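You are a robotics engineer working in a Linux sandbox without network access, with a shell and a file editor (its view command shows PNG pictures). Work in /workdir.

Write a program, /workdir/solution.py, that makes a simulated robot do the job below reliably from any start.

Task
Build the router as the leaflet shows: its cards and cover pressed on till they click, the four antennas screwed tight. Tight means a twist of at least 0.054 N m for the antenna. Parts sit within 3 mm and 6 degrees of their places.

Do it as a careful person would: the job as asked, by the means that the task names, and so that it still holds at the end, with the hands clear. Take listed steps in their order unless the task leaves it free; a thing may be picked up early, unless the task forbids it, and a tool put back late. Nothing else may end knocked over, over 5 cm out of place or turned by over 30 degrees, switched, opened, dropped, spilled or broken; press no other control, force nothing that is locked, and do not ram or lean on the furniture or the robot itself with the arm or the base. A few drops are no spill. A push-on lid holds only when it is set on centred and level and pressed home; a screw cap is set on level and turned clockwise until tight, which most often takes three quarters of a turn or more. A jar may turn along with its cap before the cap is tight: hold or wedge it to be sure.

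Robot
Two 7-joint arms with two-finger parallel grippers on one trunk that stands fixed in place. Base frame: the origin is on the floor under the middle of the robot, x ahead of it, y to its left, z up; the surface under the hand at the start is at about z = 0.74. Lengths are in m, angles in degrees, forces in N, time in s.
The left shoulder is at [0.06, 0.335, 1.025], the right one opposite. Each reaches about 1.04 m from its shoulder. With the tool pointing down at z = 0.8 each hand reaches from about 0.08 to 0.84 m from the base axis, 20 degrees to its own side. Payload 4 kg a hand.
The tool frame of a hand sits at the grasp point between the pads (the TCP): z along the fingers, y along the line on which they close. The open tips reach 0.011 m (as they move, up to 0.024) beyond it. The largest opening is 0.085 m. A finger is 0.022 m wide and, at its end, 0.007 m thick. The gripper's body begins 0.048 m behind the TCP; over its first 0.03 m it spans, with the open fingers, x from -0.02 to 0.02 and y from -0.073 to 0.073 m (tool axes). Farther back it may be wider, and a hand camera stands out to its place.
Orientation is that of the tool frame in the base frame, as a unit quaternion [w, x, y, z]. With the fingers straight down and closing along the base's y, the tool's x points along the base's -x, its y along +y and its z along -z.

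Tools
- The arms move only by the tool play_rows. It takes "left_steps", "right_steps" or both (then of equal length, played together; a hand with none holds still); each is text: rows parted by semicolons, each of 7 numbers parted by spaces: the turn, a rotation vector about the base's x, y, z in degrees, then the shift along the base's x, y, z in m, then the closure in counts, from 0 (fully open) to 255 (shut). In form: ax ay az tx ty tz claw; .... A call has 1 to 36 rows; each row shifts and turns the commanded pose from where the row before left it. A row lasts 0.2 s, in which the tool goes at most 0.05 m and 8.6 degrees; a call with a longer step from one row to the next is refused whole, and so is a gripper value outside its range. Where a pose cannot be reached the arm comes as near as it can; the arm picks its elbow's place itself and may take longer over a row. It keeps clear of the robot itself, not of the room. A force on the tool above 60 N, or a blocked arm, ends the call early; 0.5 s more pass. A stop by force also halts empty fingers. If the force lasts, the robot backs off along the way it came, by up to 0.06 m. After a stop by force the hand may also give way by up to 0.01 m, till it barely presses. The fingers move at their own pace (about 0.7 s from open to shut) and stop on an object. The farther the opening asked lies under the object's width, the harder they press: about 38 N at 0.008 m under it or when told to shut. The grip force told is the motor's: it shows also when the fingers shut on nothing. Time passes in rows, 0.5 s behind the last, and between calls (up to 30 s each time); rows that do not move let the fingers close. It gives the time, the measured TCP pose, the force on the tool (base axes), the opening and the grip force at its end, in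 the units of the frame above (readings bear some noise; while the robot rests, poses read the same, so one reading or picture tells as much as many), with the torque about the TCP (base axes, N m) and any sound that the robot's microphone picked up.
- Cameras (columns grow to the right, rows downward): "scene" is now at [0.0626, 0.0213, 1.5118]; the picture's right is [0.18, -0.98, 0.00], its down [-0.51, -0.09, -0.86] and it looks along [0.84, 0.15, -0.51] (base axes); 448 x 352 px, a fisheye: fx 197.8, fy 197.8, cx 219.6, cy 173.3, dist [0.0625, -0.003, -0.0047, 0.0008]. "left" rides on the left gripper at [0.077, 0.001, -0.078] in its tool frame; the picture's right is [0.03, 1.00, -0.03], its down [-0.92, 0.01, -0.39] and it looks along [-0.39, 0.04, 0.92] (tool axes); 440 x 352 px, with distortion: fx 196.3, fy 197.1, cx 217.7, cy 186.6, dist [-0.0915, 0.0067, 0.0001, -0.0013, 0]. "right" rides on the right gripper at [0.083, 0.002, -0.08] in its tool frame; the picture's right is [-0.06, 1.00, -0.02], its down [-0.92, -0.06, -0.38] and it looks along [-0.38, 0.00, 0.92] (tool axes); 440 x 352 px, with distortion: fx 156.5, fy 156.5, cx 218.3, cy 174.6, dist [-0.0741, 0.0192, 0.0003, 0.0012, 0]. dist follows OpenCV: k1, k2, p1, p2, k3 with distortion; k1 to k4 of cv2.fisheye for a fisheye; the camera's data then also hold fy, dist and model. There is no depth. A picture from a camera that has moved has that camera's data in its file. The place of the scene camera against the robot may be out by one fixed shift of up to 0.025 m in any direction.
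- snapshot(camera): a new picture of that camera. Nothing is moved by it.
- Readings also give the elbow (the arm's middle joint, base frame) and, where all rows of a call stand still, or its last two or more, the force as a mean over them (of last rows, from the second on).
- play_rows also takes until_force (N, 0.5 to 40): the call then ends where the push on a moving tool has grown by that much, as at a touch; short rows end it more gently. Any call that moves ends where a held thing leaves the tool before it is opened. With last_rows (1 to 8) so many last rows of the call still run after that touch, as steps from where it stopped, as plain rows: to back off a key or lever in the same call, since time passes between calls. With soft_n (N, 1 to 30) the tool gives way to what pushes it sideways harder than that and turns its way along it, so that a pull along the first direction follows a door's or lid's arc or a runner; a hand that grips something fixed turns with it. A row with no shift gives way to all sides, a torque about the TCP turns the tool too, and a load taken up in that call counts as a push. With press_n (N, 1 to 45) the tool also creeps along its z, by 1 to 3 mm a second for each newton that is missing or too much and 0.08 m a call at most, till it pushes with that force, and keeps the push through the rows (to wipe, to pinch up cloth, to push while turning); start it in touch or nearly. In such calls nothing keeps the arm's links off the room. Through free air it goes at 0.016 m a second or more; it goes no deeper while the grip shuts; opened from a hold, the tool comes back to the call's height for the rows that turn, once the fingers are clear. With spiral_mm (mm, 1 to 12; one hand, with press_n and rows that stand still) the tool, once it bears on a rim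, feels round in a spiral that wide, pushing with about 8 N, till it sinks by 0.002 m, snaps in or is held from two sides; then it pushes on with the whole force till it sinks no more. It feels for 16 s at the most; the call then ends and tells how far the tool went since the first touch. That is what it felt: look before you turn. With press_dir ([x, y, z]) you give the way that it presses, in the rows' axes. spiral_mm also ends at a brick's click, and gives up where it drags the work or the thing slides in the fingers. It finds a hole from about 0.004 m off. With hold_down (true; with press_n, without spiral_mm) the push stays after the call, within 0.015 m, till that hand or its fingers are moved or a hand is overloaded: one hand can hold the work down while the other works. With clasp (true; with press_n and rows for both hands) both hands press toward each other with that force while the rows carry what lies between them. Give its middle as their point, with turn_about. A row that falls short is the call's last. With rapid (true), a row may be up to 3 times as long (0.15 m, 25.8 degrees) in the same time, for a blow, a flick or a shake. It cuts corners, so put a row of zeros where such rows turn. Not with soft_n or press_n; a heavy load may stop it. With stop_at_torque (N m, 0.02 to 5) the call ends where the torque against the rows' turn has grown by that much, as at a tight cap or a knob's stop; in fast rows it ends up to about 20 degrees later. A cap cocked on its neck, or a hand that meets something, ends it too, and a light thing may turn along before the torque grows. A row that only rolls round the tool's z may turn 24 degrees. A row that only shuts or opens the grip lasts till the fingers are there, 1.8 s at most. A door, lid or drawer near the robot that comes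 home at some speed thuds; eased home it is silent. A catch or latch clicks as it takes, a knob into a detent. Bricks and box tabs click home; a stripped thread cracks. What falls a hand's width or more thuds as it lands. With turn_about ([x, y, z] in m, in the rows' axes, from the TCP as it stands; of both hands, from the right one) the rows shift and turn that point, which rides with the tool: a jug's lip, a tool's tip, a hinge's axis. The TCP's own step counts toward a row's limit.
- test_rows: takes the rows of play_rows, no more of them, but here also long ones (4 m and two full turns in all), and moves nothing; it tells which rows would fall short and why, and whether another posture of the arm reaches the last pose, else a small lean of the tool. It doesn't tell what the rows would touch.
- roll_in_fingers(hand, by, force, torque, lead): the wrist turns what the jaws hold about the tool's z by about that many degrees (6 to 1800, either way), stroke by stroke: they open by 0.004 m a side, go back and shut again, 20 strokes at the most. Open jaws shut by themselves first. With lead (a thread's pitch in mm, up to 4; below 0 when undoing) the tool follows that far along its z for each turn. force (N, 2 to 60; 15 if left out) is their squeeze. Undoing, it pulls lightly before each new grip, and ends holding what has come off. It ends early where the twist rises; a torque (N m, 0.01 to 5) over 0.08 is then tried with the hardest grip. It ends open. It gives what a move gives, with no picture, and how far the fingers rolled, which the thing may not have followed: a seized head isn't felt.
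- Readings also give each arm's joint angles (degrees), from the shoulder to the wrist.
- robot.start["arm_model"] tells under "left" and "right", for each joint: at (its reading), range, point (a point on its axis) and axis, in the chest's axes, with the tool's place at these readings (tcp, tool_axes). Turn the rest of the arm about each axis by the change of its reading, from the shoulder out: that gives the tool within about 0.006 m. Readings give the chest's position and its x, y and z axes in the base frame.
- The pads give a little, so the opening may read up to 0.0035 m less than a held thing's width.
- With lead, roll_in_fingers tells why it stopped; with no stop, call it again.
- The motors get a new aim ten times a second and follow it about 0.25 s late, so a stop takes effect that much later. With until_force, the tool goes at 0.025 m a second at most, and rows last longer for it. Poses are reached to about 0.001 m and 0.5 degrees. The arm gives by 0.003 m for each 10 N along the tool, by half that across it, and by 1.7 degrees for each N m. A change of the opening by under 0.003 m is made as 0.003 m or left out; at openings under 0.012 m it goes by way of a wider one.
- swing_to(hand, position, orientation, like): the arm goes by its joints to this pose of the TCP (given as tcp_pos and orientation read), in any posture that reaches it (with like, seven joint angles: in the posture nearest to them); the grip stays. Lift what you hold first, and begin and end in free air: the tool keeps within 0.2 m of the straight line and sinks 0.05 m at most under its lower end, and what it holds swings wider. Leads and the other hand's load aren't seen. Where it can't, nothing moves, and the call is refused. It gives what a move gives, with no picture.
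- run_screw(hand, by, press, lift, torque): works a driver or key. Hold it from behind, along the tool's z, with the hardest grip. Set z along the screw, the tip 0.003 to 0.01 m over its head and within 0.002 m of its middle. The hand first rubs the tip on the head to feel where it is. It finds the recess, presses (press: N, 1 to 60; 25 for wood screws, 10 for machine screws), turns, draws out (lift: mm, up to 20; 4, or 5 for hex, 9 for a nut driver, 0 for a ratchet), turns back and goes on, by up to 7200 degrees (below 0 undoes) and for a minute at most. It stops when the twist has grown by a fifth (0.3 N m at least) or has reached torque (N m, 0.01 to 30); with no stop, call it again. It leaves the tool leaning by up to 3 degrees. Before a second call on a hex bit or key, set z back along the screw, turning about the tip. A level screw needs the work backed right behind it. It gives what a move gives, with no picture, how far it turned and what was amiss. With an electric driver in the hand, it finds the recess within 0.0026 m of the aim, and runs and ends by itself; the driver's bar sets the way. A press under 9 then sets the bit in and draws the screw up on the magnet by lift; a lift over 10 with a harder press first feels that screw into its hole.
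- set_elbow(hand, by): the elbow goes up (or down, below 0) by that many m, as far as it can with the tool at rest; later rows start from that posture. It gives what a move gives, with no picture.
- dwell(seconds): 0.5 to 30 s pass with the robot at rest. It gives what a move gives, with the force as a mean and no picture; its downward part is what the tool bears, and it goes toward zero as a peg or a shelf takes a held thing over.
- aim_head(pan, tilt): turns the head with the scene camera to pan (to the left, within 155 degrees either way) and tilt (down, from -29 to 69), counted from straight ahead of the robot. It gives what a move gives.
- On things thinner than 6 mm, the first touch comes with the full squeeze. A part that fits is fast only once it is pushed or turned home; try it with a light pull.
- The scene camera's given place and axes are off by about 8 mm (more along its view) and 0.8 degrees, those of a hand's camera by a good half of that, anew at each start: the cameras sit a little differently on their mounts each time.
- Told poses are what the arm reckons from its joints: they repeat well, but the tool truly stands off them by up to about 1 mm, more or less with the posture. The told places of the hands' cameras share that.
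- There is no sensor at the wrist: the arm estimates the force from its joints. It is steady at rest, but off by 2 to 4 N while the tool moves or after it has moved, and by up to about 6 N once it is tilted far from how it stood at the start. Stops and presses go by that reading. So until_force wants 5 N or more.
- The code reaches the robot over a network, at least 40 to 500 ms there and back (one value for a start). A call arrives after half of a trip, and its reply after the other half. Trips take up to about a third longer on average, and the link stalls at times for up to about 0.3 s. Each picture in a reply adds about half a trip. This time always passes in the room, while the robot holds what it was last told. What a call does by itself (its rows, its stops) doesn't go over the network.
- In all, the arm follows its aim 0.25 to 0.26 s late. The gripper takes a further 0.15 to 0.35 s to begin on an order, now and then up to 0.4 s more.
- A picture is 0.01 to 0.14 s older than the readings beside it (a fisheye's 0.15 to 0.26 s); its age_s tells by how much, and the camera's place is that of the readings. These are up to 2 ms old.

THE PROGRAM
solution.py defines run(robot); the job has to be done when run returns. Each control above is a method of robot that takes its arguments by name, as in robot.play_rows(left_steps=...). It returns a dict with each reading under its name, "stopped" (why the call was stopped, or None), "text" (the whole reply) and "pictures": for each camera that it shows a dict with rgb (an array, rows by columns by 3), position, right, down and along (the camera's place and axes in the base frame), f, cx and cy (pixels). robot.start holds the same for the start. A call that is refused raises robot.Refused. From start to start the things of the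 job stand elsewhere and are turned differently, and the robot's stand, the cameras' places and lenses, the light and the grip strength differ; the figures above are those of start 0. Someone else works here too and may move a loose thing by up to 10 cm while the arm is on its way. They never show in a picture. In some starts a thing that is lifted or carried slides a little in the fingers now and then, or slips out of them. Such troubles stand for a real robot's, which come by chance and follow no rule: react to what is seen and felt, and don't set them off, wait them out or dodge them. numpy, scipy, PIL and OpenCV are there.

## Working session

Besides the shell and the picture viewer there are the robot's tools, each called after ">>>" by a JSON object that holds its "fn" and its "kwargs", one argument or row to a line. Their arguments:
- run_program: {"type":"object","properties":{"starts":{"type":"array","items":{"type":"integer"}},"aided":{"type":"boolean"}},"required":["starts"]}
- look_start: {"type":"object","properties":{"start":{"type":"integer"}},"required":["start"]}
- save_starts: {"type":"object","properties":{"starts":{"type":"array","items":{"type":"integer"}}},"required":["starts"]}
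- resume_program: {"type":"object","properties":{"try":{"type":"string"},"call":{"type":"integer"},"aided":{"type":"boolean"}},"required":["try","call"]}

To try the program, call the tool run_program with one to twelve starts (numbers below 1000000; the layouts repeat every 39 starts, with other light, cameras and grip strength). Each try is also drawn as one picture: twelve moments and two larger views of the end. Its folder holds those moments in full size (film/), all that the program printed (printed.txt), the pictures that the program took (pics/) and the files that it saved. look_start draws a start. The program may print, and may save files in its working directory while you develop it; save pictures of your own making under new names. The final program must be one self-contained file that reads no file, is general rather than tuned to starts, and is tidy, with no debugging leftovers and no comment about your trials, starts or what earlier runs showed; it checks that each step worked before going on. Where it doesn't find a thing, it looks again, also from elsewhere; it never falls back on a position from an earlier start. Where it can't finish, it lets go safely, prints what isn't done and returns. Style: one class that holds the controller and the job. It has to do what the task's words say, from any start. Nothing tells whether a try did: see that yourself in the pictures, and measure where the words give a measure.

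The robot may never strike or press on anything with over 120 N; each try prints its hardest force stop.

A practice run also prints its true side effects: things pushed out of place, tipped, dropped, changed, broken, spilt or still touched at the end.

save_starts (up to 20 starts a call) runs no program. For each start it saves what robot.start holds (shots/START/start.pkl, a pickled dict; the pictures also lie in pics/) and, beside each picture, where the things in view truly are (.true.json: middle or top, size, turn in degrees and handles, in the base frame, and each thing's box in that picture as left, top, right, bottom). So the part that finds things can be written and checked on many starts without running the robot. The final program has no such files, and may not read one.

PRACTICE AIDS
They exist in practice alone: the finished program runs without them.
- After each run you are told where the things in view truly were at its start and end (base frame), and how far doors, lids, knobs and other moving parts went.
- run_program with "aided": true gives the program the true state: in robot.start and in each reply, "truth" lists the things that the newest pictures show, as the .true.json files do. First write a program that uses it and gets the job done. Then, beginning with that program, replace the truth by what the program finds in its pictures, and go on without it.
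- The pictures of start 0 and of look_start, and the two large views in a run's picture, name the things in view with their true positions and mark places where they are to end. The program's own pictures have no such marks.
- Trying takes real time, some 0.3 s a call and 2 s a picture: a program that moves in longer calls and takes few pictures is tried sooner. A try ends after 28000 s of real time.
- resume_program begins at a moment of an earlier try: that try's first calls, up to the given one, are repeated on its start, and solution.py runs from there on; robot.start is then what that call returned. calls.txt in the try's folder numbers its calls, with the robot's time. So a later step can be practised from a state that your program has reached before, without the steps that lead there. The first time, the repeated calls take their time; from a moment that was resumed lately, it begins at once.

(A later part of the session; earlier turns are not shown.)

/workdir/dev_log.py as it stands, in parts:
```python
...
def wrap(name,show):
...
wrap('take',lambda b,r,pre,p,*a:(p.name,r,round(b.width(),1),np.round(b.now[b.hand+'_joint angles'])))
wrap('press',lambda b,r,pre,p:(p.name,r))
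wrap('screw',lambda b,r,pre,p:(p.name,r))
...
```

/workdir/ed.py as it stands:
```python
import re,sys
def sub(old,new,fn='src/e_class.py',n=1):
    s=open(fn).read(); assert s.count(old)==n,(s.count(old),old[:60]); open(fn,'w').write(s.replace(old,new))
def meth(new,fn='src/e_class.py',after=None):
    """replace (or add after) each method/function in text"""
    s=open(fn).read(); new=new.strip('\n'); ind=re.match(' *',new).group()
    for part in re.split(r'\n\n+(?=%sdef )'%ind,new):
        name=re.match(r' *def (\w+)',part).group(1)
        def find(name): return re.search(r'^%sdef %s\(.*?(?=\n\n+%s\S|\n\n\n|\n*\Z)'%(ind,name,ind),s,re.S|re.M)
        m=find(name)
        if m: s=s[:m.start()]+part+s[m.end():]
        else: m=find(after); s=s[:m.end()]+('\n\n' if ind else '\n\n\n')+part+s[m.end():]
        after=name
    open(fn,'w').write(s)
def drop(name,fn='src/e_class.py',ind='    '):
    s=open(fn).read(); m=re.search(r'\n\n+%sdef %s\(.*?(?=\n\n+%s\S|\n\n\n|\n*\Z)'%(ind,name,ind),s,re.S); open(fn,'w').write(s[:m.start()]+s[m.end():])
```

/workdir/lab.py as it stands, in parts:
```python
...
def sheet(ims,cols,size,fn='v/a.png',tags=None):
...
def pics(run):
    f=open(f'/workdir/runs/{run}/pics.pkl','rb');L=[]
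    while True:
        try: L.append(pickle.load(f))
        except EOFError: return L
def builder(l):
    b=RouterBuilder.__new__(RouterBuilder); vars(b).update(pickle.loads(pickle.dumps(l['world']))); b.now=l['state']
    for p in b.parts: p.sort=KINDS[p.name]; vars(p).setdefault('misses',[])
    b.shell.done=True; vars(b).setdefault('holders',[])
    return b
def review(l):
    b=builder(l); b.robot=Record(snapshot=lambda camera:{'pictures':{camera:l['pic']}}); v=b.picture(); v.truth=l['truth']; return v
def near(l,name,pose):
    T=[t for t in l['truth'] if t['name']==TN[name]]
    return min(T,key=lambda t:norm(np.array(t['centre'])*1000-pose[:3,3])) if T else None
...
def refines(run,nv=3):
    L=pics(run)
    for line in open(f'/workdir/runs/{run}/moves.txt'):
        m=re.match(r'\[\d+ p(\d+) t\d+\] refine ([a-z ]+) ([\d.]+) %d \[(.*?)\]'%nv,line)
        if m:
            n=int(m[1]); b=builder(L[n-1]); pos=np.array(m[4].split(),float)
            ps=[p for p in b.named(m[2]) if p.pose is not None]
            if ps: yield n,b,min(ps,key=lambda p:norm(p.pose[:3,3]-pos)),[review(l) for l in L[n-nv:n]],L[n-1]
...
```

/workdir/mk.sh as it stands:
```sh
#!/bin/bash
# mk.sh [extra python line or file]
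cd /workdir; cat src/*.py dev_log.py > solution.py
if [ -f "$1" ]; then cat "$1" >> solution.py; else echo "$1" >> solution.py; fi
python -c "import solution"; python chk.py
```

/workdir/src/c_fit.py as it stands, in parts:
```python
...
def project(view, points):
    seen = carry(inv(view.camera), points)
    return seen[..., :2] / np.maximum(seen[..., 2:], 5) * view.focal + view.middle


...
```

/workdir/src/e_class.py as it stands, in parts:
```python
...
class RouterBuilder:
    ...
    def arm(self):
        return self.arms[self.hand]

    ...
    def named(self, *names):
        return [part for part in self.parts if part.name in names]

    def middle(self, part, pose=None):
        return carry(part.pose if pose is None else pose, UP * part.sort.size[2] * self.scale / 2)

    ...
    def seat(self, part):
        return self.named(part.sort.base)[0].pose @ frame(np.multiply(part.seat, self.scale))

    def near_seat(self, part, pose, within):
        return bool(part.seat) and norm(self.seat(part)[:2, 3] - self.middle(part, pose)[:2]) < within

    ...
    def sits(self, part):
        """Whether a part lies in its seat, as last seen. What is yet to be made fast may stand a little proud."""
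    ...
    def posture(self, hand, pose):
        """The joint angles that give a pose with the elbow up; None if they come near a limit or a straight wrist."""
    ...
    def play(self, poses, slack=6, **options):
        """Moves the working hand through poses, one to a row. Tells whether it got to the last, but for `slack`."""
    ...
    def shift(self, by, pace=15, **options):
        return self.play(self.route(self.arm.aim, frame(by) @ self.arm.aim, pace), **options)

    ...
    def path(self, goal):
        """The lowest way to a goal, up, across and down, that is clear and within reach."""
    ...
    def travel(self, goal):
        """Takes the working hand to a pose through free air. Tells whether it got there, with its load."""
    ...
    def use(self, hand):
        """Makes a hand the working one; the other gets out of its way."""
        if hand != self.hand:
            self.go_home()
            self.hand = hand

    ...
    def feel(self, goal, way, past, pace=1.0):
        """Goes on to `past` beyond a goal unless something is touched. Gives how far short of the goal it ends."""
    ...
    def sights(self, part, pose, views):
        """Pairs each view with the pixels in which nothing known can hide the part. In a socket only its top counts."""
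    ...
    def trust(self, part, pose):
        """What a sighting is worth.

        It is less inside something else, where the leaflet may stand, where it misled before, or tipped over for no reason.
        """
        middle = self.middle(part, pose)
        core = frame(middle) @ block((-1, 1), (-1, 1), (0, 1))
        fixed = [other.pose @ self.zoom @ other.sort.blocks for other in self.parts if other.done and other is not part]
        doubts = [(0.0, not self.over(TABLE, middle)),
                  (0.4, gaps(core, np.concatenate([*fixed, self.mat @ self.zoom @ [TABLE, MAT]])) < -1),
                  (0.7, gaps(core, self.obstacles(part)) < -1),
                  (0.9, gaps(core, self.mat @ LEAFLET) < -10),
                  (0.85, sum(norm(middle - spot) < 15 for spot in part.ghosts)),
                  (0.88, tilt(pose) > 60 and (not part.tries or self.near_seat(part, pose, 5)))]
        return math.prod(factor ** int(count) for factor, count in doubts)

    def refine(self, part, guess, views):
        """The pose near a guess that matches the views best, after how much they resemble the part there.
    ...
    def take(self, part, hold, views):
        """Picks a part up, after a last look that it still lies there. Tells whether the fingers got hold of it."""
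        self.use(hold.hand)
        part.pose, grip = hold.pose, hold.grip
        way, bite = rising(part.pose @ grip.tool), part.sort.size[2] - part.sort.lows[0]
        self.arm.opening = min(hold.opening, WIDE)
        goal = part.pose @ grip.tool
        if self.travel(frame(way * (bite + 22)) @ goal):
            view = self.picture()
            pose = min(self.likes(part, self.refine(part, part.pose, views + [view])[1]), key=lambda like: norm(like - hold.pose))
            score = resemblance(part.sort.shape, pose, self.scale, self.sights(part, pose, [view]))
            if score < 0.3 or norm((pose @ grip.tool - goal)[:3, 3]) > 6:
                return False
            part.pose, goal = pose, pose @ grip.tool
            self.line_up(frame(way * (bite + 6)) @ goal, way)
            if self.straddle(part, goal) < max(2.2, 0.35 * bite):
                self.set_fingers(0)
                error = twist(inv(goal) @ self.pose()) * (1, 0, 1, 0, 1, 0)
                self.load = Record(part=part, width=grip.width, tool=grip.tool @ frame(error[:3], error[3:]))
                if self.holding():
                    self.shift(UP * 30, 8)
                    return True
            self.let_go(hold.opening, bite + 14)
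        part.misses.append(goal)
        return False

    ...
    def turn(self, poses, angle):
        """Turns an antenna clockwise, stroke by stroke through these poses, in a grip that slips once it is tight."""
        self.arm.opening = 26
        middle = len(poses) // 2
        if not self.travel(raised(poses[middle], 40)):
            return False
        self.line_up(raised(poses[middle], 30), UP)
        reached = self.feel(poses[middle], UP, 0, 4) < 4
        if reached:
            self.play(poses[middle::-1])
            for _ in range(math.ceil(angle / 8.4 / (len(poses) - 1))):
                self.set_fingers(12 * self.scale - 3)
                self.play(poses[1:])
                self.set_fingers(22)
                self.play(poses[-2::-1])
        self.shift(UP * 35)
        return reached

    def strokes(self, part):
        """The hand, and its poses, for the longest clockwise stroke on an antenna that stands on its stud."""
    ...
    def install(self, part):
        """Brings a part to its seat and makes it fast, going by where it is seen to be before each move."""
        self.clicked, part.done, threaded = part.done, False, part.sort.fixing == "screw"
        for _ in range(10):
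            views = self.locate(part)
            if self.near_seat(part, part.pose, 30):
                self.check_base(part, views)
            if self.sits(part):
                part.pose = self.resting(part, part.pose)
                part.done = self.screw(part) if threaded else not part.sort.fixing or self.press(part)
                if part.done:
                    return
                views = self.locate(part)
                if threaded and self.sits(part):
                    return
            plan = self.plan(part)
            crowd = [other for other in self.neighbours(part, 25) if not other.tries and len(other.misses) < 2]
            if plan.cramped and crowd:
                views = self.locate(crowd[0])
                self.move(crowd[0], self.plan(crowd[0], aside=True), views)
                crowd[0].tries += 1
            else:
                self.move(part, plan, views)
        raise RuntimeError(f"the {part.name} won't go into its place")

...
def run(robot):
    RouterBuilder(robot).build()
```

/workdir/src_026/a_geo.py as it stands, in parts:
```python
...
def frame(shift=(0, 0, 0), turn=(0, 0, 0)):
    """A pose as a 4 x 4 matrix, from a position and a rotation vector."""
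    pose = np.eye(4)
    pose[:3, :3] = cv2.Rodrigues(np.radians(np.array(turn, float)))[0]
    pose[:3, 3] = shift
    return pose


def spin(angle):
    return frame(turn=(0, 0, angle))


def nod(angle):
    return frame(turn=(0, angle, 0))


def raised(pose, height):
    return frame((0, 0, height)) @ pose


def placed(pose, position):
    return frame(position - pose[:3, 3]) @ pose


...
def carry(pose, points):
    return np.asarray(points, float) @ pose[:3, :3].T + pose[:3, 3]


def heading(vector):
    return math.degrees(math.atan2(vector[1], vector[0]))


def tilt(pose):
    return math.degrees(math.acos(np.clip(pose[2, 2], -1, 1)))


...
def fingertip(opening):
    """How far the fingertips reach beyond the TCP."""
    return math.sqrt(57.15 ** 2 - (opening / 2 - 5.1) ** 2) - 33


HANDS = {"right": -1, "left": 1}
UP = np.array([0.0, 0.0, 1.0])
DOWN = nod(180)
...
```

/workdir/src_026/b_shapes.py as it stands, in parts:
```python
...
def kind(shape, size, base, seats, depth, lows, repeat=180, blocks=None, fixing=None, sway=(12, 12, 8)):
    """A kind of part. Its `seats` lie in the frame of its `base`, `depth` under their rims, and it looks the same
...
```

```bash
cd /workdir && python - <<'E'
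from ed import *
sub("norm(middle - spot) < 15 for spot in part.ghosts","norm(middle - spot) < 25 for spot in part.ghosts")
sub("""            if score < 0.3 or norm((pose @ grip.tool - goal)[:3, 3]) > 6:
""","""            lenience = 1 + len(part.ghosts) / 2
            if score < 0.3 / lenience or norm((pose @ grip.tool - goal)[:3, 3]) > 6 * min(lenience, 2):
""")
E
ls runs | sed 's/_.*//' | uniq -c | tail -12 | tr '\n' ' '; cat > t54.py <<'E'
# parts that truly lean: is the pose still found?
from lab import *
from multiprocessing import Pool
def one(run):
    if not os.path.exists(f'runs/{run}/pics.pkl'): return []
    L=pics(run); out=[]; last=None
    for line in open(f'runs/{run}/moves.txt'):
        m=re.match(r'\[\d+ p(\d+) t\d+\] sits ([a-z ]+) False',line)
        if m and int(m[1])<len(L):
            n=int(m[1]); b=builder(L[n]); ps=[p for p in b.named(m[2]) if p.seat and not p.done and p.pose is not None]
            if not ps: continue
            p=ps[0]; t=near(L[n-1],p.name,p.pose if p.name!='antenna' else frame(b.middle(p)))
            if not t or norm(np.array(t['centre'])*1000-b.middle(p))>10 or abs(math.remainder(t.get('tilt',0),90))<4 or b.near_seat(p,p.pose,8) or t['centre']==last: continue
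            last=t['centre']; p.ghosts=[]; s,P=b.refine(p,p.pose,[review(l) for l in L[n-3:n]])
            out.append('%s p%d %s %.2f tilt %.0f/%d e%.0f'%(run.replace('_start','/'),n,p.name[:4],s,tilt(P),t['tilt'],norm(np.array(t['centre'])*1000-b.middle(p,P))))
    return out
with Pool(2) as P: R=sum(P.map(one,[r[5:] for r in sorted(glob.glob('runs/02[1-6]_*'))],1),[])
for i in range(0,len(R),4): print(''.join('%-42s'%r for r in R[i:i+4]))
E
time python t54.py
```

```text
      6 014       6 015       1 017       8 018       6 019       1 020       4 021       4 022      12 023      12 024       8 025      12 026 021/46 p70 ante 0.48 tilt 69/72 e8        021/46 p192 ante 0.80 tilt 102/102 e1     021/46 p200 ante 0.80 tilt 102/102 e2     021/48 p62 ante 0.72 tilt 100/100 e1      
021/48 p154 ante 0.52 tilt 0/4 e3         021/49 p79 ante 0.65 tilt 94/94 e2        022/44 p90 ante 0.69 tilt 94/94 e3        022/51 p47 cove 0.76 tilt 6/7 e1          
022/56 p94 ante 0.51 tilt 107/73 e7       023/40 p33 main 0.76 tilt 13/12 e1        023/41 p41 blue 0.89 tilt 10/12 e1        023/41 p57 yell 0.65 tilt 18/24 e2        
023/42 p37 main 0.82 tilt 12/12 e3        023/42 p61 yell 0.77 tilt 16/15 e1        023/42 p118 batt 0.87 tilt 15/17 e2       023/43 p33 main 0.82 tilt 4/5 e2          
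023/43 p49 red  0.87 tilt 14/13 e1        023/45 p33 main 0.84 tilt 11/12 e1        023/45 p49 red  0.85 tilt 17/17 e1        023/52 p33 main 0.82 tilt 5/5 e1          
023/53 p41 blue 0.89 tilt 12/12 e1        023/55 p33 main 0.83 tilt 13/12 e1        023/55 p120 batt 0.92 tilt 9/10 e1        023/57 p97 batt 0.90 tilt 22/22 e0        
023/78 p33 main 0.82 tilt 4/4 e1          024/79 p63 ante 0.65 tilt 83/83 e1        024/82 p65 cove 0.68 tilt 6/7 e1          025/117 p48 ante 0.72 tilt 85/94 e3       
025/117 p94 ante 0.78 tilt 101/100 e2     025/83 p134 ante 0.60 tilt 70/70 e1       025/90 p67 ante 0.66 tilt 96/94 e3        025/94 p63 ante 0.78 tilt 59/60 e1        
025/94 p105 ante 0.68 tilt 93/84 e2       026/118 p33 main 0.80 tilt 13/12 e1       026/119 p41 blue 0.92 tilt 12/12 e2       026/119 p57 yell 0.88 tilt 24/24 e2       
026/119 p145 ante 0.66 tilt 94/94 e3      026/120 p33 main 0.83 tilt 12/12 e1       026/120 p57 yell 0.78 tilt 16/15 e1       026/120 p97 batt 0.88 tilt 17/17 e1       
026/122 p33 main 0.80 tilt 4/4 e1         026/84 p33 main 0.85 tilt 12/12 e2        026/84 p49 red  0.91 tilt 17/17 e1        026/85 p138 smal 0.61 tilt 25/24 e2       
026/89 p37 main 0.73 tilt 13/11 e2        026/89 p335 batt 0.84 tilt 12/12 e1       026/89 p339 batt 0.85 tilt 10/10 e1       026/91 p33 main 0.77 tilt 5/5 e1          
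026/95 p33 main 0.82 tilt 5/4 e2          026/95 p84 copp 0.78 tilt 12/12 e1        
real	0m23.838s
user	0m32.582s
sys	0m2.301s
```

```bash
cd /workdir && bash mk.sh "GO_ON=False"
```

```text
(no output)
```

>>> {"fn": "run_program", "kwargs": {
  "starts": [85,89,121,123,124,125,126,127,128,129,130,131],
  "aided": true
}}

```text
start 85: the program ran to its end; ended at 2188 s after 944 calls; force stops 0; side effects: none; picture: runs/027_start85/film.png
truly, at the start (base frame, m): main board middle [0.486, -0.33, 0.753], turned 92.0 degrees; copper heat sink middle [0.68, -0.293, 0.747], turned -57.0 degrees; small heat sink middle [0.764, -0.373, 0.738], turned 149.0 degrees; small heat sink middle [0.745, -0.469, 0.742], turned -153.0 degrees; cooling fan middle [0.61, -0.34, 0.745], turned 157.0 degrees; backup battery middle [0.68, -0.441, 0.748], turned 93.0 degrees; light guide middle [0.638, -0.219, 0.748], turned -63.0 degrees; blue radio card middle [0.566, -0.289, 0.743], turned -80.0 degrees; red radio card middle [0.565, -0.233, 0.743], turned 172.0 degrees; yellow radio card middle [0.592, -0.433, 0.743], turned 175.0 degrees; router cover middle [0.5, 0.214, 0.753], turned -90.0 degrees; antenna middle [0.635, 0.29, 0.804], turned -31.0 degrees; antenna middle [0.639, 0.262, 0.804], turned -15.0 degrees; antenna middle [0.64, 0.185, 0.804], turned -172.0 degrees; antenna middle [0.656, 0.135, 0.804], turned -88.0 degrees; teal router board middle [0.575, -0.053, 0.742], turned -88.0 degrees
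truly, at the end (base frame, m): router cover middle [0.601, -0.052, 0.77], turned -88.0 degrees; antenna middle [0.673, 0.037, 0.821], turned 91.0 degrees; antenna middle [0.675, -0.021, 0.821], turned 151.0 degrees; antenna middle [0.677, -0.078, 0.821], turned -32.0 degrees; antenna middle [0.678, -0.136, 0.821], turned 160.0 degrees
The router is built.
wall 3814 sim 2187 pics 207

start 89: the program ran to its end; ended at 1732 s after 830 calls; force stops 0; side effects: none; picture: runs/027_start89/film.png
truly, at the start (base frame, m): main board middle [0.452, -0.215, 0.754], turned -91.0 degrees; copper heat sink middle [0.641, -0.116, 0.751], turned 30.0 degrees; small heat sink middle [0.484, -0.379, 0.742], turned 7.0 degrees; small heat sink middle [0.658, -0.351, 0.742], turned -9.0 degrees; cooling fan middle [0.635, -0.274, 0.749], turned -115.0 degrees; backup battery middle [0.779, -0.278, 0.75], turned 94.0 degrees; light guide middle [0.662, -0.178, 0.752], turned 92.0 degrees; blue radio card middle [0.565, -0.276, 0.747], turned 16.0 degrees; red radio card middle [0.559, -0.096, 0.747], turned -4.0 degrees; yellow radio card middle [0.738, -0.159, 0.747], turned -163.0 degrees; router cover middle [0.475, 0.346, 0.758], turned -86.0 degrees; antenna middle [0.604, 0.449, 0.809], turned 162.0 degrees; antenna middle [0.608, 0.394, 0.809], turned 171.0 degrees; antenna middle [0.624, 0.35, 0.809], turned -134.0 degrees; antenna middle [0.639, 0.277, 0.809], turned -84.0 degrees; router shell middle [0.607, 0.084, 0.755], turned -84.0 degrees
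truly, at the end (base frame, m): router cover middle [0.598, 0.082, 0.775], turned -84.0 degrees; antenna middle [0.664, 0.177, 0.827], turned 99.0 degrees; antenna middle [0.67, 0.119, 0.827], turned 107.0 degrees; antenna middle [0.676, 0.061, 0.827], turned 162.0 degrees; antenna middle [0.682, 0.002, 0.827], turned -148.0 degrees
The router is built.
wall 3057 sim 1732 pics 181

start 121: the program ran to its end; ended at 1937 s after 887 calls; force stops 0; side effects: none; picture: runs/027_start121/film.png
truly, at the start (base frame, m): main board middle [0.49, -0.289, 0.76], turned -86.0 degrees; copper heat sink middle [0.64, -0.293, 0.754], turned -68.0 degrees; small heat sink middle [0.731, -0.25, 0.753], turned -111.0 degrees; small heat sink middle [0.732, -0.181, 0.753], turned 113.0 degrees; cooling fan middle [0.619, -0.347, 0.751], turned -102.0 degrees; backup battery middle [0.748, -0.364, 0.755], turned 90.0 degrees; light guide middle [0.695, -0.224, 0.755], turned 109.0 degrees; blue radio card middle [0.623, -0.232, 0.75], turned -109.0 degrees; red radio card middle [0.409, -0.126, 0.747], turned 122.0 degrees; yellow radio card middle [0.614, -0.403, 0.742], turned -18.0 degrees; router cover middle [0.485, 0.313, 0.76], turned -88.0 degrees; antenna middle [0.612, 0.413, 0.813], turned -165.0 degrees; antenna middle [0.63, 0.383, 0.813], turned -78.0 degrees; antenna middle [0.621, 0.31, 0.813], turned -127.0 degrees; antenna middle [0.649, 0.238, 0.813], turned -86.0 degrees; teal router board middle [0.574, 0.042, 0.749], turned -86.0 degrees
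truly, at the end (base frame, m): router cover middle [0.601, 0.043, 0.778], turned -86.0 degrees; antenna middle [0.671, 0.138, 0.83], turned -128.0 degrees; antenna middle [0.675, 0.078, 0.83], turned -42.0 degrees; antenna middle [0.679, 0.019, 0.83], turned -89.0 degrees; antenna middle [0.684, -0.04, 0.83], turned -31.0 degrees
Not done: antenna.
wall 3626 sim 1936 pics 188

start 123: the program ran to its end; ended at 2455 s after 953 calls; force stops 0; side effects: none; picture: runs/027_start123/film.png
truly, at the start (base frame, m): main board middle [0.463, -0.302, 0.761], turned 93.0 degrees; copper heat sink middle [0.665, -0.241, 0.758], turned 82.0 degrees; small heat sink middle [0.69, -0.399, 0.756], turned 82.0 degrees; small heat sink middle [0.523, -0.425, 0.756], turned -176.0 degrees; cooling fan middle [0.661, -0.358, 0.755], turned -65.0 degrees; backup battery middle [0.791, -0.42, 0.751], turned 146.0 degrees; light guide middle [0.74, -0.249, 0.759], turned 156.0 degrees; blue radio card middle [0.579, -0.253, 0.754], turned 29.0 degrees; red radio card middle [0.401, -0.038, 0.75], turned 39.0 degrees; yellow radio card middle [0.621, -0.394, 0.754], turned -51.0 degrees; router cover middle [0.488, 0.248, 0.764], turned -87.0 degrees; antenna middle [0.612, 0.363, 0.814], turned 123.0 degrees; antenna middle [0.624, 0.309, 0.814], turned 167.0 degrees; antenna middle [0.638, 0.255, 0.814], turned -114.0 degrees; antenna middle [0.648, 0.177, 0.814], turned -85.0 degrees; teal router board middle [0.577, -0.015, 0.752], turned -85.0 degrees
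truly, at the end (base frame, m): router cover middle [0.603, -0.012, 0.781], turned -85.0 degrees; antenna middle [0.67, 0.08, 0.831], turned 5.0 degrees; antenna middle [0.675, 0.023, 0.831], turned 52.0 degrees; antenna middle [0.68, -0.035, 0.831], turned 143.0 degrees; antenna middle [0.685, -0.092, 0.831], turned 156.0 degrees
The router is built.
wall 4482 sim 2455 pics 200

start 124: the program ran to its end; ended at 2046 s after 862 calls; force stops 0; side effects: none; picture: runs/027_start124/film.png
truly, at the start (base frame, m): main board middle [0.486, -0.33, 0.753], turned 92.0 degrees; copper heat sink middle [0.68, -0.293, 0.747], turned -57.0 degrees; small heat sink middle [0.764, -0.373, 0.738], turned 149.0 degrees; small heat sink middle [0.745, -0.469, 0.742], turned -153.0 degrees; cooling fan middle [0.61, -0.34, 0.745], turned 157.0 degrees; backup battery middle [0.68, -0.441, 0.748], turned 93.0 degrees; light guide middle [0.638, -0.219, 0.748], turned -63.0 degrees; blue radio card middle [0.566, -0.289, 0.743], turned -80.0 degrees; red radio card middle [0.565, -0.233, 0.743], turned 172.0 degrees; yellow radio card middle [0.592, -0.433, 0.743], turned 175.0 degrees; router cover middle [0.5, 0.214, 0.753], turned -90.0 degrees; antenna middle [0.635, 0.29, 0.804], turned -31.0 degrees; antenna middle [0.639, 0.262, 0.804], turned -15.0 degrees; antenna middle [0.64, 0.185, 0.804], turned -172.0 degrees; antenna middle [0.656, 0.135, 0.804], turned -88.0 degrees; teal router board middle [0.575, -0.053, 0.742], turned -88.0 degrees
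truly, at the end (base frame, m): router cover middle [0.6, -0.052, 0.77], turned -88.0 degrees; antenna middle [0.672, 0.037, 0.821], turned 91.0 degrees; antenna middle [0.674, -0.02, 0.821], turned 150.0 degrees; antenna middle [0.676, -0.078, 0.821], turned -37.0 degrees; antenna middle [0.678, -0.136, 0.821], turned 31.0 degrees
The router is built.
wall 3534 sim 2046 pics 189

start 125: the program ran to its end; ended at 1861 s after 943 calls; force stops 0; side effects: none; picture: runs/027_start125/film.png
truly, at the start (base frame, m): main board middle [0.566, -0.426, 0.764], turned 153.0 degrees; copper heat sink middle [0.714, -0.179, 0.765], turned 25.0 degrees; small heat sink middle [0.785, -0.302, 0.764], turned -160.0 degrees; small heat sink middle [0.851, -0.229, 0.756], turned -92.0 degrees; cooling fan middle [0.646, -0.367, 0.762], turned 171.0 degrees; backup battery middle [0.723, -0.266, 0.766], turned -64.0 degrees; light guide middle [0.558, -0.268, 0.766], turned 69.0 degrees; blue radio card middle [0.894, -0.278, 0.753], turned 163.0 degrees; red radio card middle [0.552, -0.211, 0.761], turned 16.0 degrees; yellow radio card middle [0.665, -0.3, 0.761], turned -18.0 degrees; router cover middle [0.549, 0.26, 0.772], turned -88.0 degrees; antenna middle [0.707, 0.346, 0.823], turned -29.0 degrees; antenna middle [0.687, 0.281, 0.823], turned -129.0 degrees; antenna middle [0.682, 0.254, 0.823], turned -169.0 degrees; antenna middle [0.711, 0.185, 0.823], turned -86.0 degrees; teal router board middle [0.634, -0.01, 0.76], turned -86.0 degrees
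truly, at the end (base frame, m): router cover middle [0.661, -0.007, 0.789], turned -86.0 degrees; antenna middle [0.731, 0.086, 0.841], turned 96.0 degrees; antenna middle [0.735, 0.027, 0.841], turned -4.0 degrees; antenna middle [0.739, -0.031, 0.841], turned -89.0 degrees; antenna middle [0.743, -0.09, 0.841], turned 54.0 degrees
The router is built.
wall 3392 sim 1861 pics 185

start 126: the program ran to its end; ended at 1943 s after 857 calls; force stops 0; side effects: none; picture: runs/027_start126/film.png
truly, at the start (base frame, m): main board middle [0.491, -0.232, 0.767], turned -93.0 degrees; copper heat sink middle [0.501, -0.356, 0.761], turned -129.0 degrees; small heat sink middle [0.601, -0.108, 0.76], turned 89.0 degrees; small heat sink middle [0.708, -0.226, 0.76], turned -41.0 degrees; cooling fan middle [0.598, -0.333, 0.758], turned -67.0 degrees; backup battery middle [0.694, -0.346, 0.761], turned -92.0 degrees; light guide middle [0.682, -0.099, 0.762], turned 151.0 degrees; blue radio card middle [0.578, -0.214, 0.757], turned 109.0 degrees; red radio card middle [0.735, -0.247, 0.757], turned -46.0 degrees; yellow radio card middle [0.676, -0.297, 0.757], turned 84.0 degrees; router cover middle [0.482, 0.332, 0.767], turned -89.0 degrees; antenna middle [0.613, 0.45, 0.819], turned -20.0 degrees; antenna middle [0.643, 0.391, 0.819], turned 86.0 degrees; antenna middle [0.622, 0.294, 0.819], turned -77.0 degrees; antenna middle [0.644, 0.253, 0.819], turned -87.0 degrees; router shell middle [0.601, 0.06, 0.765], turned -87.0 degrees
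truly, at the end (base frame, m): router cover middle [0.589, 0.06, 0.785], turned -87.0 degrees; antenna middle [0.661, 0.153, 0.837], turned -67.0 degrees; antenna middle [0.664, 0.093, 0.837], turned 37.0 degrees; antenna middle [0.667, 0.034, 0.837], turned -125.0 degrees; antenna middle [0.67, -0.025, 0.837], turned -121.0 degrees
The router is built.
wall 3410 sim 1942 pics 183

start 127: the program ran to its end; ended at 1816 s after 841 calls; force stops 0; side effects: none; picture: runs/027_start127/film.png
truly, at the start (base frame, m): main board middle [0.5, -0.295, 0.757], turned 48.0 degrees; copper heat sink middle [0.59, -0.169, 0.751], turned -34.0 degrees; small heat sink middle [0.737, -0.309, 0.75], turned 45.0 degrees; small heat sink middle [0.614, -0.458, 0.742], turned 20.0 degrees; cooling fan middle [0.589, -0.392, 0.749], turned 118.0 degrees; backup battery middle [0.711, -0.365, 0.752], turned 112.0 degrees; light guide middle [0.712, -0.266, 0.752], turned 24.0 degrees; blue radio card middle [0.61, -0.307, 0.747], turned -57.0 degrees; red radio card middle [0.674, -0.335, 0.747], turned 111.0 degrees; yellow radio card middle [0.677, -0.221, 0.747], turned -90.0 degrees; router cover middle [0.53, 0.256, 0.757], turned -92.0 degrees; antenna middle [0.659, 0.356, 0.808], turned 150.0 degrees; antenna middle [0.677, 0.308, 0.808], turned -37.0 degrees; antenna middle [0.687, 0.211, 0.808], turned 149.0 degrees; antenna middle [0.686, 0.172, 0.808], turned -90.0 degrees; teal router board middle [0.598, -0.015, 0.746], turned -90.0 degrees
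truly, at the end (base frame, m): router cover middle [0.626, -0.015, 0.774], turned -90.0 degrees; antenna middle [0.7, 0.072, 0.826], turned -78.0 degrees; antenna middle [0.7, 0.014, 0.826], turned 92.0 degrees; antenna middle [0.701, -0.044, 0.826], turned -67.0 degrees; antenna middle [0.701, -0.102, 0.826], turned 24.0 degrees
The router is built.
wall 3184 sim 1816 pics 181

start 128: the program ran to its end; ended at 1851 s after 851 calls; force stops 0; side effects: none; picture: runs/027_start128/film.png
truly, at the start (base frame, m): main board middle [0.452, -0.215, 0.754], turned -91.0 degrees; copper heat sink middle [0.641, -0.116, 0.751], turned 30.0 degrees; small heat sink middle [0.484, -0.379, 0.742], turned 7.0 degrees; small heat sink middle [0.658, -0.351, 0.742], turned -9.0 degrees; cooling fan middle [0.635, -0.274, 0.749], turned -115.0 degrees; backup battery middle [0.779, -0.278, 0.75], turned 94.0 degrees; light guide middle [0.662, -0.178, 0.752], turned 92.0 degrees; blue radio card middle [0.565, -0.276, 0.747], turned 16.0 degrees; red radio card middle [0.559, -0.096, 0.747], turned -4.0 degrees; yellow radio card middle [0.738, -0.159, 0.747], turned -163.0 degrees; router cover middle [0.475, 0.346, 0.758], turned -86.0 degrees; antenna middle [0.604, 0.449, 0.809], turned 162.0 degrees; antenna middle [0.608, 0.394, 0.809], turned 171.0 degrees; antenna middle [0.624, 0.35, 0.809], turned -134.0 degrees; antenna middle [0.639, 0.277, 0.809], turned -84.0 degrees; teal router board middle [0.57, 0.08, 0.746], turned -84.0 degrees
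truly, at the end (base frame, m): router cover middle [0.597, 0.083, 0.775], turned -84.0 degrees; antenna middle [0.663, 0.178, 0.827], turned 99.0 degrees; antenna middle [0.669, 0.12, 0.827], turned 108.0 degrees; antenna middle [0.676, 0.061, 0.827], turned 163.0 degrees; antenna middle [0.682, 0.003, 0.827], turned -148.0 degrees
The router is built.
wall 3271 sim 1851 pics 183

start 129: the program ran to its end; ended at 2200 s after 936 calls; force stops 0; side effects: none; picture: runs/027_start129/film.png
truly, at the start (base frame, m): main board middle [0.533, -0.284, 0.764], turned -167.0 degrees; copper heat sink middle [0.703, -0.158, 0.76], turned 101.0 degrees; small heat sink middle [0.426, -0.252, 0.751], turned -80.0 degrees; small heat sink middle [0.657, -0.373, 0.759], turned 89.0 degrees; cooling fan middle [0.678, -0.303, 0.757], turned 131.0 degrees; backup battery middle [0.729, -0.344, 0.761], turned 131.0 degrees; light guide middle [0.75, -0.2, 0.761], turned 84.0 degrees; blue radio card middle [0.73, -0.409, 0.756], turned 109.0 degrees; red radio card middle [0.657, -0.409, 0.756], turned 159.0 degrees; yellow radio card middle [0.611, -0.349, 0.756], turned -83.0 degrees; router cover middle [0.564, 0.289, 0.766], turned -95.0 degrees; antenna middle [0.742, 0.363, 0.818], turned -168.0 degrees; antenna middle [0.738, 0.292, 0.818], turned 4.0 degrees; antenna middle [0.719, 0.232, 0.818], turned 104.0 degrees; antenna middle [0.716, 0.193, 0.818], turned -93.0 degrees; teal router board middle [0.615, 0.009, 0.755], turned -93.0 degrees
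truly, at the end (base frame, m): router cover middle [0.642, 0.008, 0.784], turned 87.0 degrees; antenna middle [0.723, 0.092, 0.836], turned 131.0 degrees; antenna middle [0.72, 0.033, 0.836], turned -53.0 degrees; antenna middle [0.716, -0.026, 0.836], turned 43.0 degrees; antenna middle [0.713, -0.085, 0.836], turned 98.0 degrees
The router is built.
wall 4223 sim 2200 pics 190

start 130: the program ran to its end; ended at 1887 s after 954 calls; force stops 0; side effects: none; picture: runs/027_start130/film.png
truly, at the start (base frame, m): main board middle [0.494, -0.361, 0.771], turned 168.0 degrees; copper heat sink middle [0.694, -0.308, 0.767], turned 85.0 degrees; small heat sink middle [0.674, -0.472, 0.765], turned 32.0 degrees; small heat sink middle [0.597, -0.459, 0.765], turned -150.0 degrees; cooling fan middle [0.716, -0.455, 0.764], turned 25.0 degrees; backup battery middle [0.776, -0.452, 0.767], turned 32.0 degrees; light guide middle [0.77, -0.379, 0.768], turned 167.0 degrees; blue radio card middle [0.484, -0.187, 0.762], turned -75.0 degrees; red radio card middle [0.654, -0.22, 0.762], turned 14.0 degrees; yellow radio card middle [0.667, -0.412, 0.762], turned -9.0 degrees; router cover middle [0.554, 0.242, 0.773], turned -90.0 degrees; antenna middle [0.73, 0.34, 0.827], turned 137.0 degrees; antenna middle [0.725, 0.26, 0.827], turned -161.0 degrees; antenna middle [0.734, 0.212, 0.827], turned 50.0 degrees; antenna middle [0.72, 0.157, 0.827], turned -88.0 degrees; teal router board middle [0.632, -0.044, 0.761], turned -88.0 degrees
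truly, at the end (base frame, m): router cover middle [0.66, -0.044, 0.791], turned -88.0 degrees; antenna middle [0.736, 0.051, 0.845], turned -128.0 degrees; antenna middle [0.738, -0.01, 0.845], turned -58.0 degrees; antenna middle [0.74, -0.072, 0.845], turned 160.0 degrees; antenna middle [0.742, -0.133, 0.845], turned 22.0 degrees
The router is built.
wall 3424 sim 1887 pics 186

start 131: the program ran to its end; ended at 2159 s after 931 calls; force stops 0; side effects: none; picture: runs/027_start131/film.png
truly, at the start (base frame, m): main board middle [0.573, -0.175, 0.769], turned 79.0 degrees; copper heat sink middle [0.744, -0.066, 0.764], turned 47.0 degrees; small heat sink middle [0.769, -0.211, 0.762], turned -145.0 degrees; small heat sink middle [0.875, -0.28, 0.755], turned -39.0 degrees; cooling fan middle [0.716, -0.269, 0.761], turned -89.0 degrees; backup battery middle [0.777, -0.266, 0.764], turned 92.0 degrees; light guide middle [0.688, -0.228, 0.765], turned -21.0 degrees; blue radio card middle [0.504, 0.047, 0.757], turned -60.0 degrees; red radio card middle [0.684, -0.068, 0.759], turned 27.0 degrees; yellow radio card middle [0.746, -0.166, 0.759], turned 65.0 degrees; router cover middle [0.594, 0.382, 0.77], turned -89.0 degrees; antenna middle [0.759, 0.466, 0.822], turned 10.0 degrees; antenna middle [0.734, 0.433, 0.822], turned -170.0 degrees; antenna middle [0.731, 0.385, 0.822], turned -168.0 degrees; antenna middle [0.755, 0.304, 0.822], turned -87.0 degrees; teal router board middle [0.675, 0.111, 0.758], turned -87.0 degrees
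truly, at the end (base frame, m): router cover middle [0.703, 0.112, 0.787], turned 93.0 degrees; antenna middle [0.774, 0.204, 0.839], turned -6.0 degrees; antenna middle [0.777, 0.145, 0.839], turned 176.0 degrees; antenna middle [0.78, 0.087, 0.839], turned -169.0 degrees; antenna middle [0.783, 0.028, 0.839], turned -103.0 degrees
The router is built.
wall 3775 sim 2159 pics 177
```

```bash
cd /workdir && cp -r src src_027; python sm.py runs/027_start* 2>&1 | cut -c1-300 | grep -v "^ ante@[0-9]* L ok $"; grep "height\|screw\|strokes\|=== install ant\|sits ant" runs/027_start121/moves.txt | cut -c1-130
```

```text
# 027_start121
 copp@257 R SLIP R ok 
 ante@547 L ok NOT-FAST ok 
# 027_start123
 blue@99 R notake? R ok snap22 
 smal@264? R ok 
 batt@372 R SLIP R ok 
# 027_start124
 smal@229? R NO(-0.2 -2.5 1.4/8.7) R ok 
 copp@278 R SLIP? R? ok 
# 027_start125
 blue@101 Rrest R ok snap38 
 smal@221? R ok 
 smal@246? R ok 
# 027_start126
 red@130 Rrest R ok snap30 
# 027_start127
 red@131 Rrest R ok snap45 
 smal@246? R ok 
# 027_start128
 blue@98? R ok snap38 
 batt@331 R notake R ok 
# 027_start129
 cove@422 L SLIP??? L ok snap30 
# 027_start130
 main@68? R ok 
 yell@166 R SLIP?? R ok snap30 
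 fan@380? R ok 
# 027_start131
# 027_start85
 smal@209?? R ok 
 smal@235?7 R NO(-0.1 -1.8 1.9/7.3) R ok 
 ante@481 R? Rrest R ok 
# 027_start89
 blue@100? R ok snap30 
 yell@174? R ok snap30 
 smal@239? R ok 
 batt@334 R SLIP notake R ok 
 cove@418? L ok snap38 
[454 p125 t864] === install antenna wall 1842
[460 p128 t872] sits antenna False [-280.06  -12.86  -20.04] 0.0 -4.4
[483 p133 t917] sits antenna True [-0.46 -0.89  0.  ] 0.0 0.3
[483 p133 t917] strokes right 26 0
[490 p135 t932] height 22.06 [-92.0] err [-0.2 -0.3  0.1] yaw 6.7 tilt 0.0/0
[525 p137 t1041] height 19.6 [-30.0] err [-0.2 -0.3  0.8] yaw 4.7 tilt 0.0/0
[547 p139 t1106] height 19.6 [-30.0] err [-0.2 -0.3  0.8] yaw 4.7 tilt 0.0/0
[547 p139 t1106] screw antenna True
[547 p139 t1106] === install antenna wall 2219
[556 p142 t1121] sits antenna False [-294.22  -35.13  -20.04] 0.0 -4.5
[581 p147 t1168] sits antenna True [-0.14 -0.63  0.  ] 0.0 -0.2
[581 p147 t1168] strokes left 20 10
[585 p149 t1175] height 23.68 [-147.0] err [-0.2 -0.2  1.7] yaw 1.3 tilt 0.0/0
[627 p151 t1288] height 24.56 [-88.0] err [-0.2 -0.2  5.6] yaw 2.3 tilt 0.0/0
[649 p153 t1343] height 23.93 [-88.0] err [-0.2 -0.2  5. ] yaw 2.3 tilt 0.0/0
[672 p155 t1399] height 24.13 [-88.0] err [-0.2 -0.2  5.1] yaw 2.3 tilt 0.0/0
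[695 p157 t1455] height 25.4 [-88.0] err [-0.2 -0.2  6.4] yaw 2.3 tilt 0.0/0
[695 p157 t1455] screw antenna False
[701 p160 t1461] sits antenna True [ 0.07 -0.27  0.  ] 0.0 -0.2
[701 p160 t1461] === install antenna wall 2844
[707 p163 t1470] sits antenna False [-307.33  -20.    -20.05] 0.0 -4.4
[730 p168 t1518] sits antenna True [ 0.65 -0.95 -0.  ] 0.0 0.6
[730 p168 t1518] strokes left 26 0
[734 p170 t1526] height 20.18 [-103.0] err [-0.1 -0.3 -1.7] yaw 2.8 tilt 0.0/0
[769 p172 t1636] height 17.44 [-42.0] err [-0.1 -0.3 -1.3] yaw 1.8 tilt 0.0/0
[790 p174 t1696] height 17.71 [-42.0] err [-0.1 -0.3 -1. ] yaw 1.8 tilt 0.0/0
[790 p174 t1696] screw antenna True
[790 p174 t1696] === install antenna wall 3250
[796 p177 t1705] sits antenna False [-278.14  -38.17  -20.06] 0.0 -4.2
[820 p182 t1749] sits antenna True [ 1.17 -0.69  0.  ] 0.0 -0.1
[820 p182 t1749] strokes left 26 0
[824 p184 t1756] height 20.79 [171.0] err [-0.1 -1.3 -1.1] yaw -1.9 tilt 0.0/0
[860 p186 t1863] height 17.96 [-128.0] err [-0.1 -1.3 -0.8] yaw -2.9 tilt 0.0/0
[884 p188 t1929] height 17.78 [-128.0] err [-0.1 -1.3 -1. ] yaw -2.9 tilt 0.0/0
[884 p188 t1929] screw antenna True
```

```bash
cd /workdir && cat > t55.py <<'E'
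import re,glob,sys,numpy as np
for r in sys.argv[1:]:
    A=[]
    for d in sorted(glob.glob(f'runs/{r}_start*')):
        H=[]
        for l in open(d+'/moves.txt'):
            m=re.search(r'\] height ([\d.]+)',l)
            if m: H.append(float(m[1]))
            if '] screw ' in l:
                if len(H)>2: A.append(H[:3])
                if len(H)!=3: print('  ',d[5:],l.split()[1],H)
                H=[]
    A=np.array(A); print(r,len(A),'first drop',np.percentile(A[:,0]-A[:,1],(0,5,50,95,100)).round(1),'second',np.percentile(A[:,1]-A[:,2],(0,5,50,95,100)).round(2),'end',np.percentile(A[:,2],(0,5,50,95,100)).round(1))
E
python t55.py 023 026 027; cat > t56.py <<'E'
from lab import *
L=pics('027_start121'); ims=[];tags=[]
for n in (149,151,170):
    b=builder(L[n-1]); p=[p for p in b.named('antenna') if p.seat and not p.done][0]; V=[review(l) for l in L[n-2:n]]
    for v,cl in b.sights(p,p.pose,V):
        c=project(v,carry(p.pose,np.array([UP*-5,UP*140]))); lo=np.maximum(c.min(0)-25,0).astype(int); hi=(c.max(0)+25).astype(int)
        im=v.rgb/v.white*230; im=255*(np.clip(im,0,255)/255)**0.7; im[...,2]+=40*(1-cl); ims.append(im[lo[1]:hi[1],lo[0]:hi[0]]); tags.append('%d s%.2f'%(n,v.softness))
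sheet(ims,6,(230,300),'v/a.png',tags)
E
python t56.py
```

```text
   023_start40 p154 [21.88, 18.93, 18.45, 18.56]
   023_start41 p199 [21.62, 18.4, 17.91, 18.18]
   023_start43 p137 [22.88, 20.35, 19.68, 19.87]
   023_start55 p160 [22.04, 18.8, 18.33, 18.31]
023 48 first drop [2.2 2.4 3.1 4.  4.6] second [-0.56 -0.45  0.05  0.48  0.67] end [17.  17.4 18.4 19.7 20.3]
   026_start85 p397 [20.7, 17.35, 16.75, 17.16]
   026_start88 p179 [21.66, 18.17, 17.75, 17.73]
   026_start89 p468 [22.85, 19.58, 19.14, 20.18]
026 48 first drop [2.2 2.5 3.2 3.8 5. ] second [-0.76 -0.41  0.08  0.42  0.6 ] end [16.8 17.4 18.4 19.3 20. ]
   027_start121 p157 [23.68, 24.56, 23.93, 24.13, 25.4]
   027_start123 p154 [21.32, 18.33, 17.87, 18.6]
   027_start123 p170 [21.46, 18.18, 17.65, 17.54]
   027_start123 p200 [21.69, 18.87, 18.05, 19.11]
   027_start125 p171 [21.57, 19.34, 18.72, 19.22]
   027_start126 p141 [20.92, 18.13, 17.38, 18.1]
   027_start128 p169 [21.6, 18.8, 18.36, 18.25]
   027_start130 p144 [20.95, 18.24, 17.82, 18.42]
   027_start85 p193 [19.71, 17.24, 16.71, 17.14]
027 48 first drop [-0.9  2.2  2.9  3.8  4. ] second [-0.6  -0.4   0.07  0.63  0.82] end [16.7 17.2 18.3 19.7 23.9]
```

View /workdir/v/a.png

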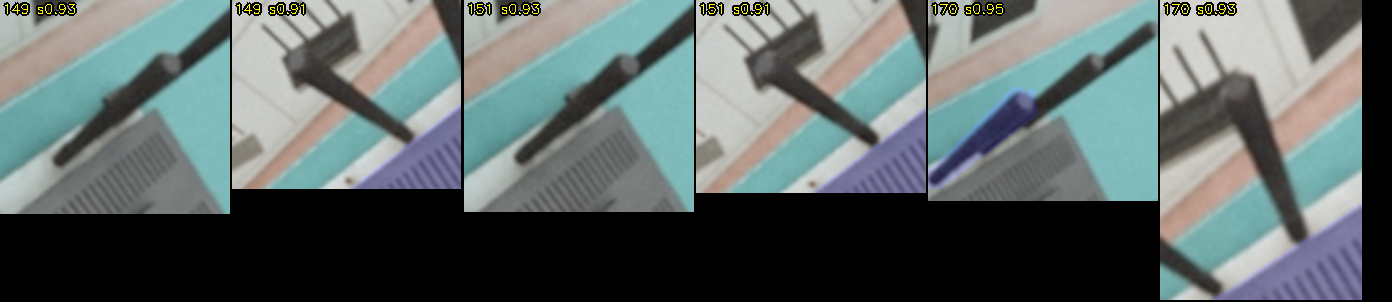

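```bash
cd /workdir && sed -n 176,181p src/b_shapes.py | tail -4; python - <<'E'
from ed import *
meth('''
    def press(self, part, forces):
        """Presses on a part with the shut fingertips, with one force after another till it clicks. Gives how proud it stands."""
        top = self.top(part, part.pose).mean(0)
        for lean, hand in sorted(itertools.product(range(0, 50, 5), HANDS), key=lambda c: c[0] + 22 * (c[1] != self.hand)):
            pose = spin(heading(top - self.arms[hand].shoulder) + 180) @ nod(lean) @ DOWN
            pose = placed(pose, top - carry(pose, (-min(lean, 11), 0, fingertip(0))))
            if self.posture(hand, pose) and self.posture(hand, raised(pose, 30)):
                break
        self.use(hand)
        self.arm.opening = 0
        if self.travel(raised(pose, 14)) and self.feel(pose, UP, 6, 1.5) < 7:
            for force in forces:
                self.play([self.arm.aim] * 6, press_n=force, press_dir=[0, 0, -1])
                if self.clicked:
                    break
            for _ in range(8):
                if part.sort.fixing == "click" and not self.clicked and norm(self.now[f"{hand}_ft_force"]) < 53:
                    self.shift(-UP * 1.5)
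        proud = (self.pose() - pose)[2, 3]
        for _ in range(3):
            if (self.pose() - pose)[2, 3] < 20:
                self.shift(UP * 40)
        return proud

    def screw(self, part):
        """Screws an antenna on till its top, felt between turns, sinks no more. Tells whether it went down and came tight."""
        hand, poses = self.strokes(part)
        self.use(hand)
        heights = [0, self.press(part, [8])]
        for angle in (1200, 450, 450, 450):
            self.use(hand)
            if abs(heights[-1]) < 8 and poses and self.turn(poses, angle):
                heights.append(self.press(part, [8]))
                if 1 < max(heights) - heights[-1] < 8 and abs(heights[-2] - heights[-1]) < 0.3:
                    return True
        return False

    def fasten(self, part):
        """Makes a part fast in its seat. Tells whether it came tight, clicked or went down, as befits its kind."""
        if part.sort.fixing == "screw":
            return self.screw(part)
        proud = self.press(part, [22, 30, 38, 45]) if part.sort.fixing else 0
        return self.clicked if part.sort.fixing == "click" else proud < 2.2
''')
drop('height')
sub("part.done = self.screw(part) if threaded else not part.sort.fixing or self.press(part)","part.done = self.fasten(part)")
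sub("""self.clicked, part.done, threaded = part.done, False, part.sort.fixing == "screw\"""","self.clicked, part.done = part.done, False")
sub("if threaded and self.sits(part):","""if part.name == "antenna" and self.sits(part):""")
sub("        self.shift(UP * 35)\n        return reached","        self.shift(UP * 45)\n        return reached")
sub("wrap('press',lambda b,r,pre,p:(p.name,r))","wrap('press',lambda b,r,pre,p,f:(p.name,(b.clicked if p.sort.fixing=='click' else r<2.2 or p.name=='antenna'),'proud %.2f'%r,[t['yaw'] for t in b.robot.truth if 0]))",'dev_log.py')
E
grep -n "press\|screw" sm.py; cat t32.py | head -30; bash mk.sh "GO_ON=True; DROP=0.6; DROP_ONLY=tuple(INSIDE[1:]); EARLY=0.3"
```

```text
                    (13, 13, 140), "shell", [(*stud, DECK + 3) for stud in STUDS], 5, [116], repeat=15,
                    fixing="screw", sway=(3, 3, FIXED),
                    blocks=[((-6.5, 6.5), (-6.5, 6.5), (0, 105)), ((-6, 6), (-6, 6), (105, 140))]),
}
31:        elif t.startswith(('press','screw')): out+='' if 'True' in t else 'NOT-FAST '
33:        if 'heard' in t: out+=re.search(r"'heard': '(.*?)'",t)[1][:12]+(re.search(r"'press_n': (\d+)",t) or [0,''])[1]+' '
# after each drop: truth and what was found
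from lab import *
def drops(run):
    lines=open(f'runs/{run}/moves.txt').read().split('\n')
    for i,line in enumerate(lines):
        if '=== install' in line: name=line.split('install ')[1].split(' wall')[0]
        if '] DROP' in line or 'left the tool' in line: yield name,int(re.match(r'\[\d+ p(\d+)',line)[1]),lines[i+1:]
if __name__=='__main__':
  for run in sys.argv[1:]:
    run=run.split('/')[-1]; L=pics(run)
    for name,n,rest in drops(run):
        if n+3>len(L): continue
        b=builder(L[n]); p=[p for p in b.named(name) if p.seat and not p.done]
        if not p: continue
        p=p[0]; T=[t for l in L[n:n+3] for t in l['truth'] if t['name']==TN[name] and all(q is p or q.pose is None or norm(b.middle(q)-np.array(t['centre'])*1000)>8 for q in b.named(name))]
        o='%s %-5s p%d guess %s'%(run[9:],name[:5],n,carry(inv(b.mat),b.middle(p))[:2].astype(int))
        if T: o+=' true %s t%s y%d'%(carry(inv(b.mat),np.array(T[0]['centre'])*1000).round().astype(int),T[0]['tilt'],T[0]['yaw'])
        ev=[]
        for l in rest:
            if '] plan' in l: ev.append('noplan' if 'cost' not in l else 'c'+re.search(r'cost ([\d.]+)',l)[1]); k=int(re.match(r'\[\d+ p(\d+)',l)[1]); break
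            if 'pick_out '+name in l: ev.append(l.split()[-1])
        q=builder(L[min(k,len(L)-1)]).parts[[x is p for x in b.parts].index(True)]
        if T and q.pose is not None: o+=' got e%.0f t%.0f'%(norm(b.middle(q)-np.array(T[0]['centre'])*1000),tilt(q.pose))
        print(o,*ev[:2],ev[-1] if len(ev)>2 else '')
```

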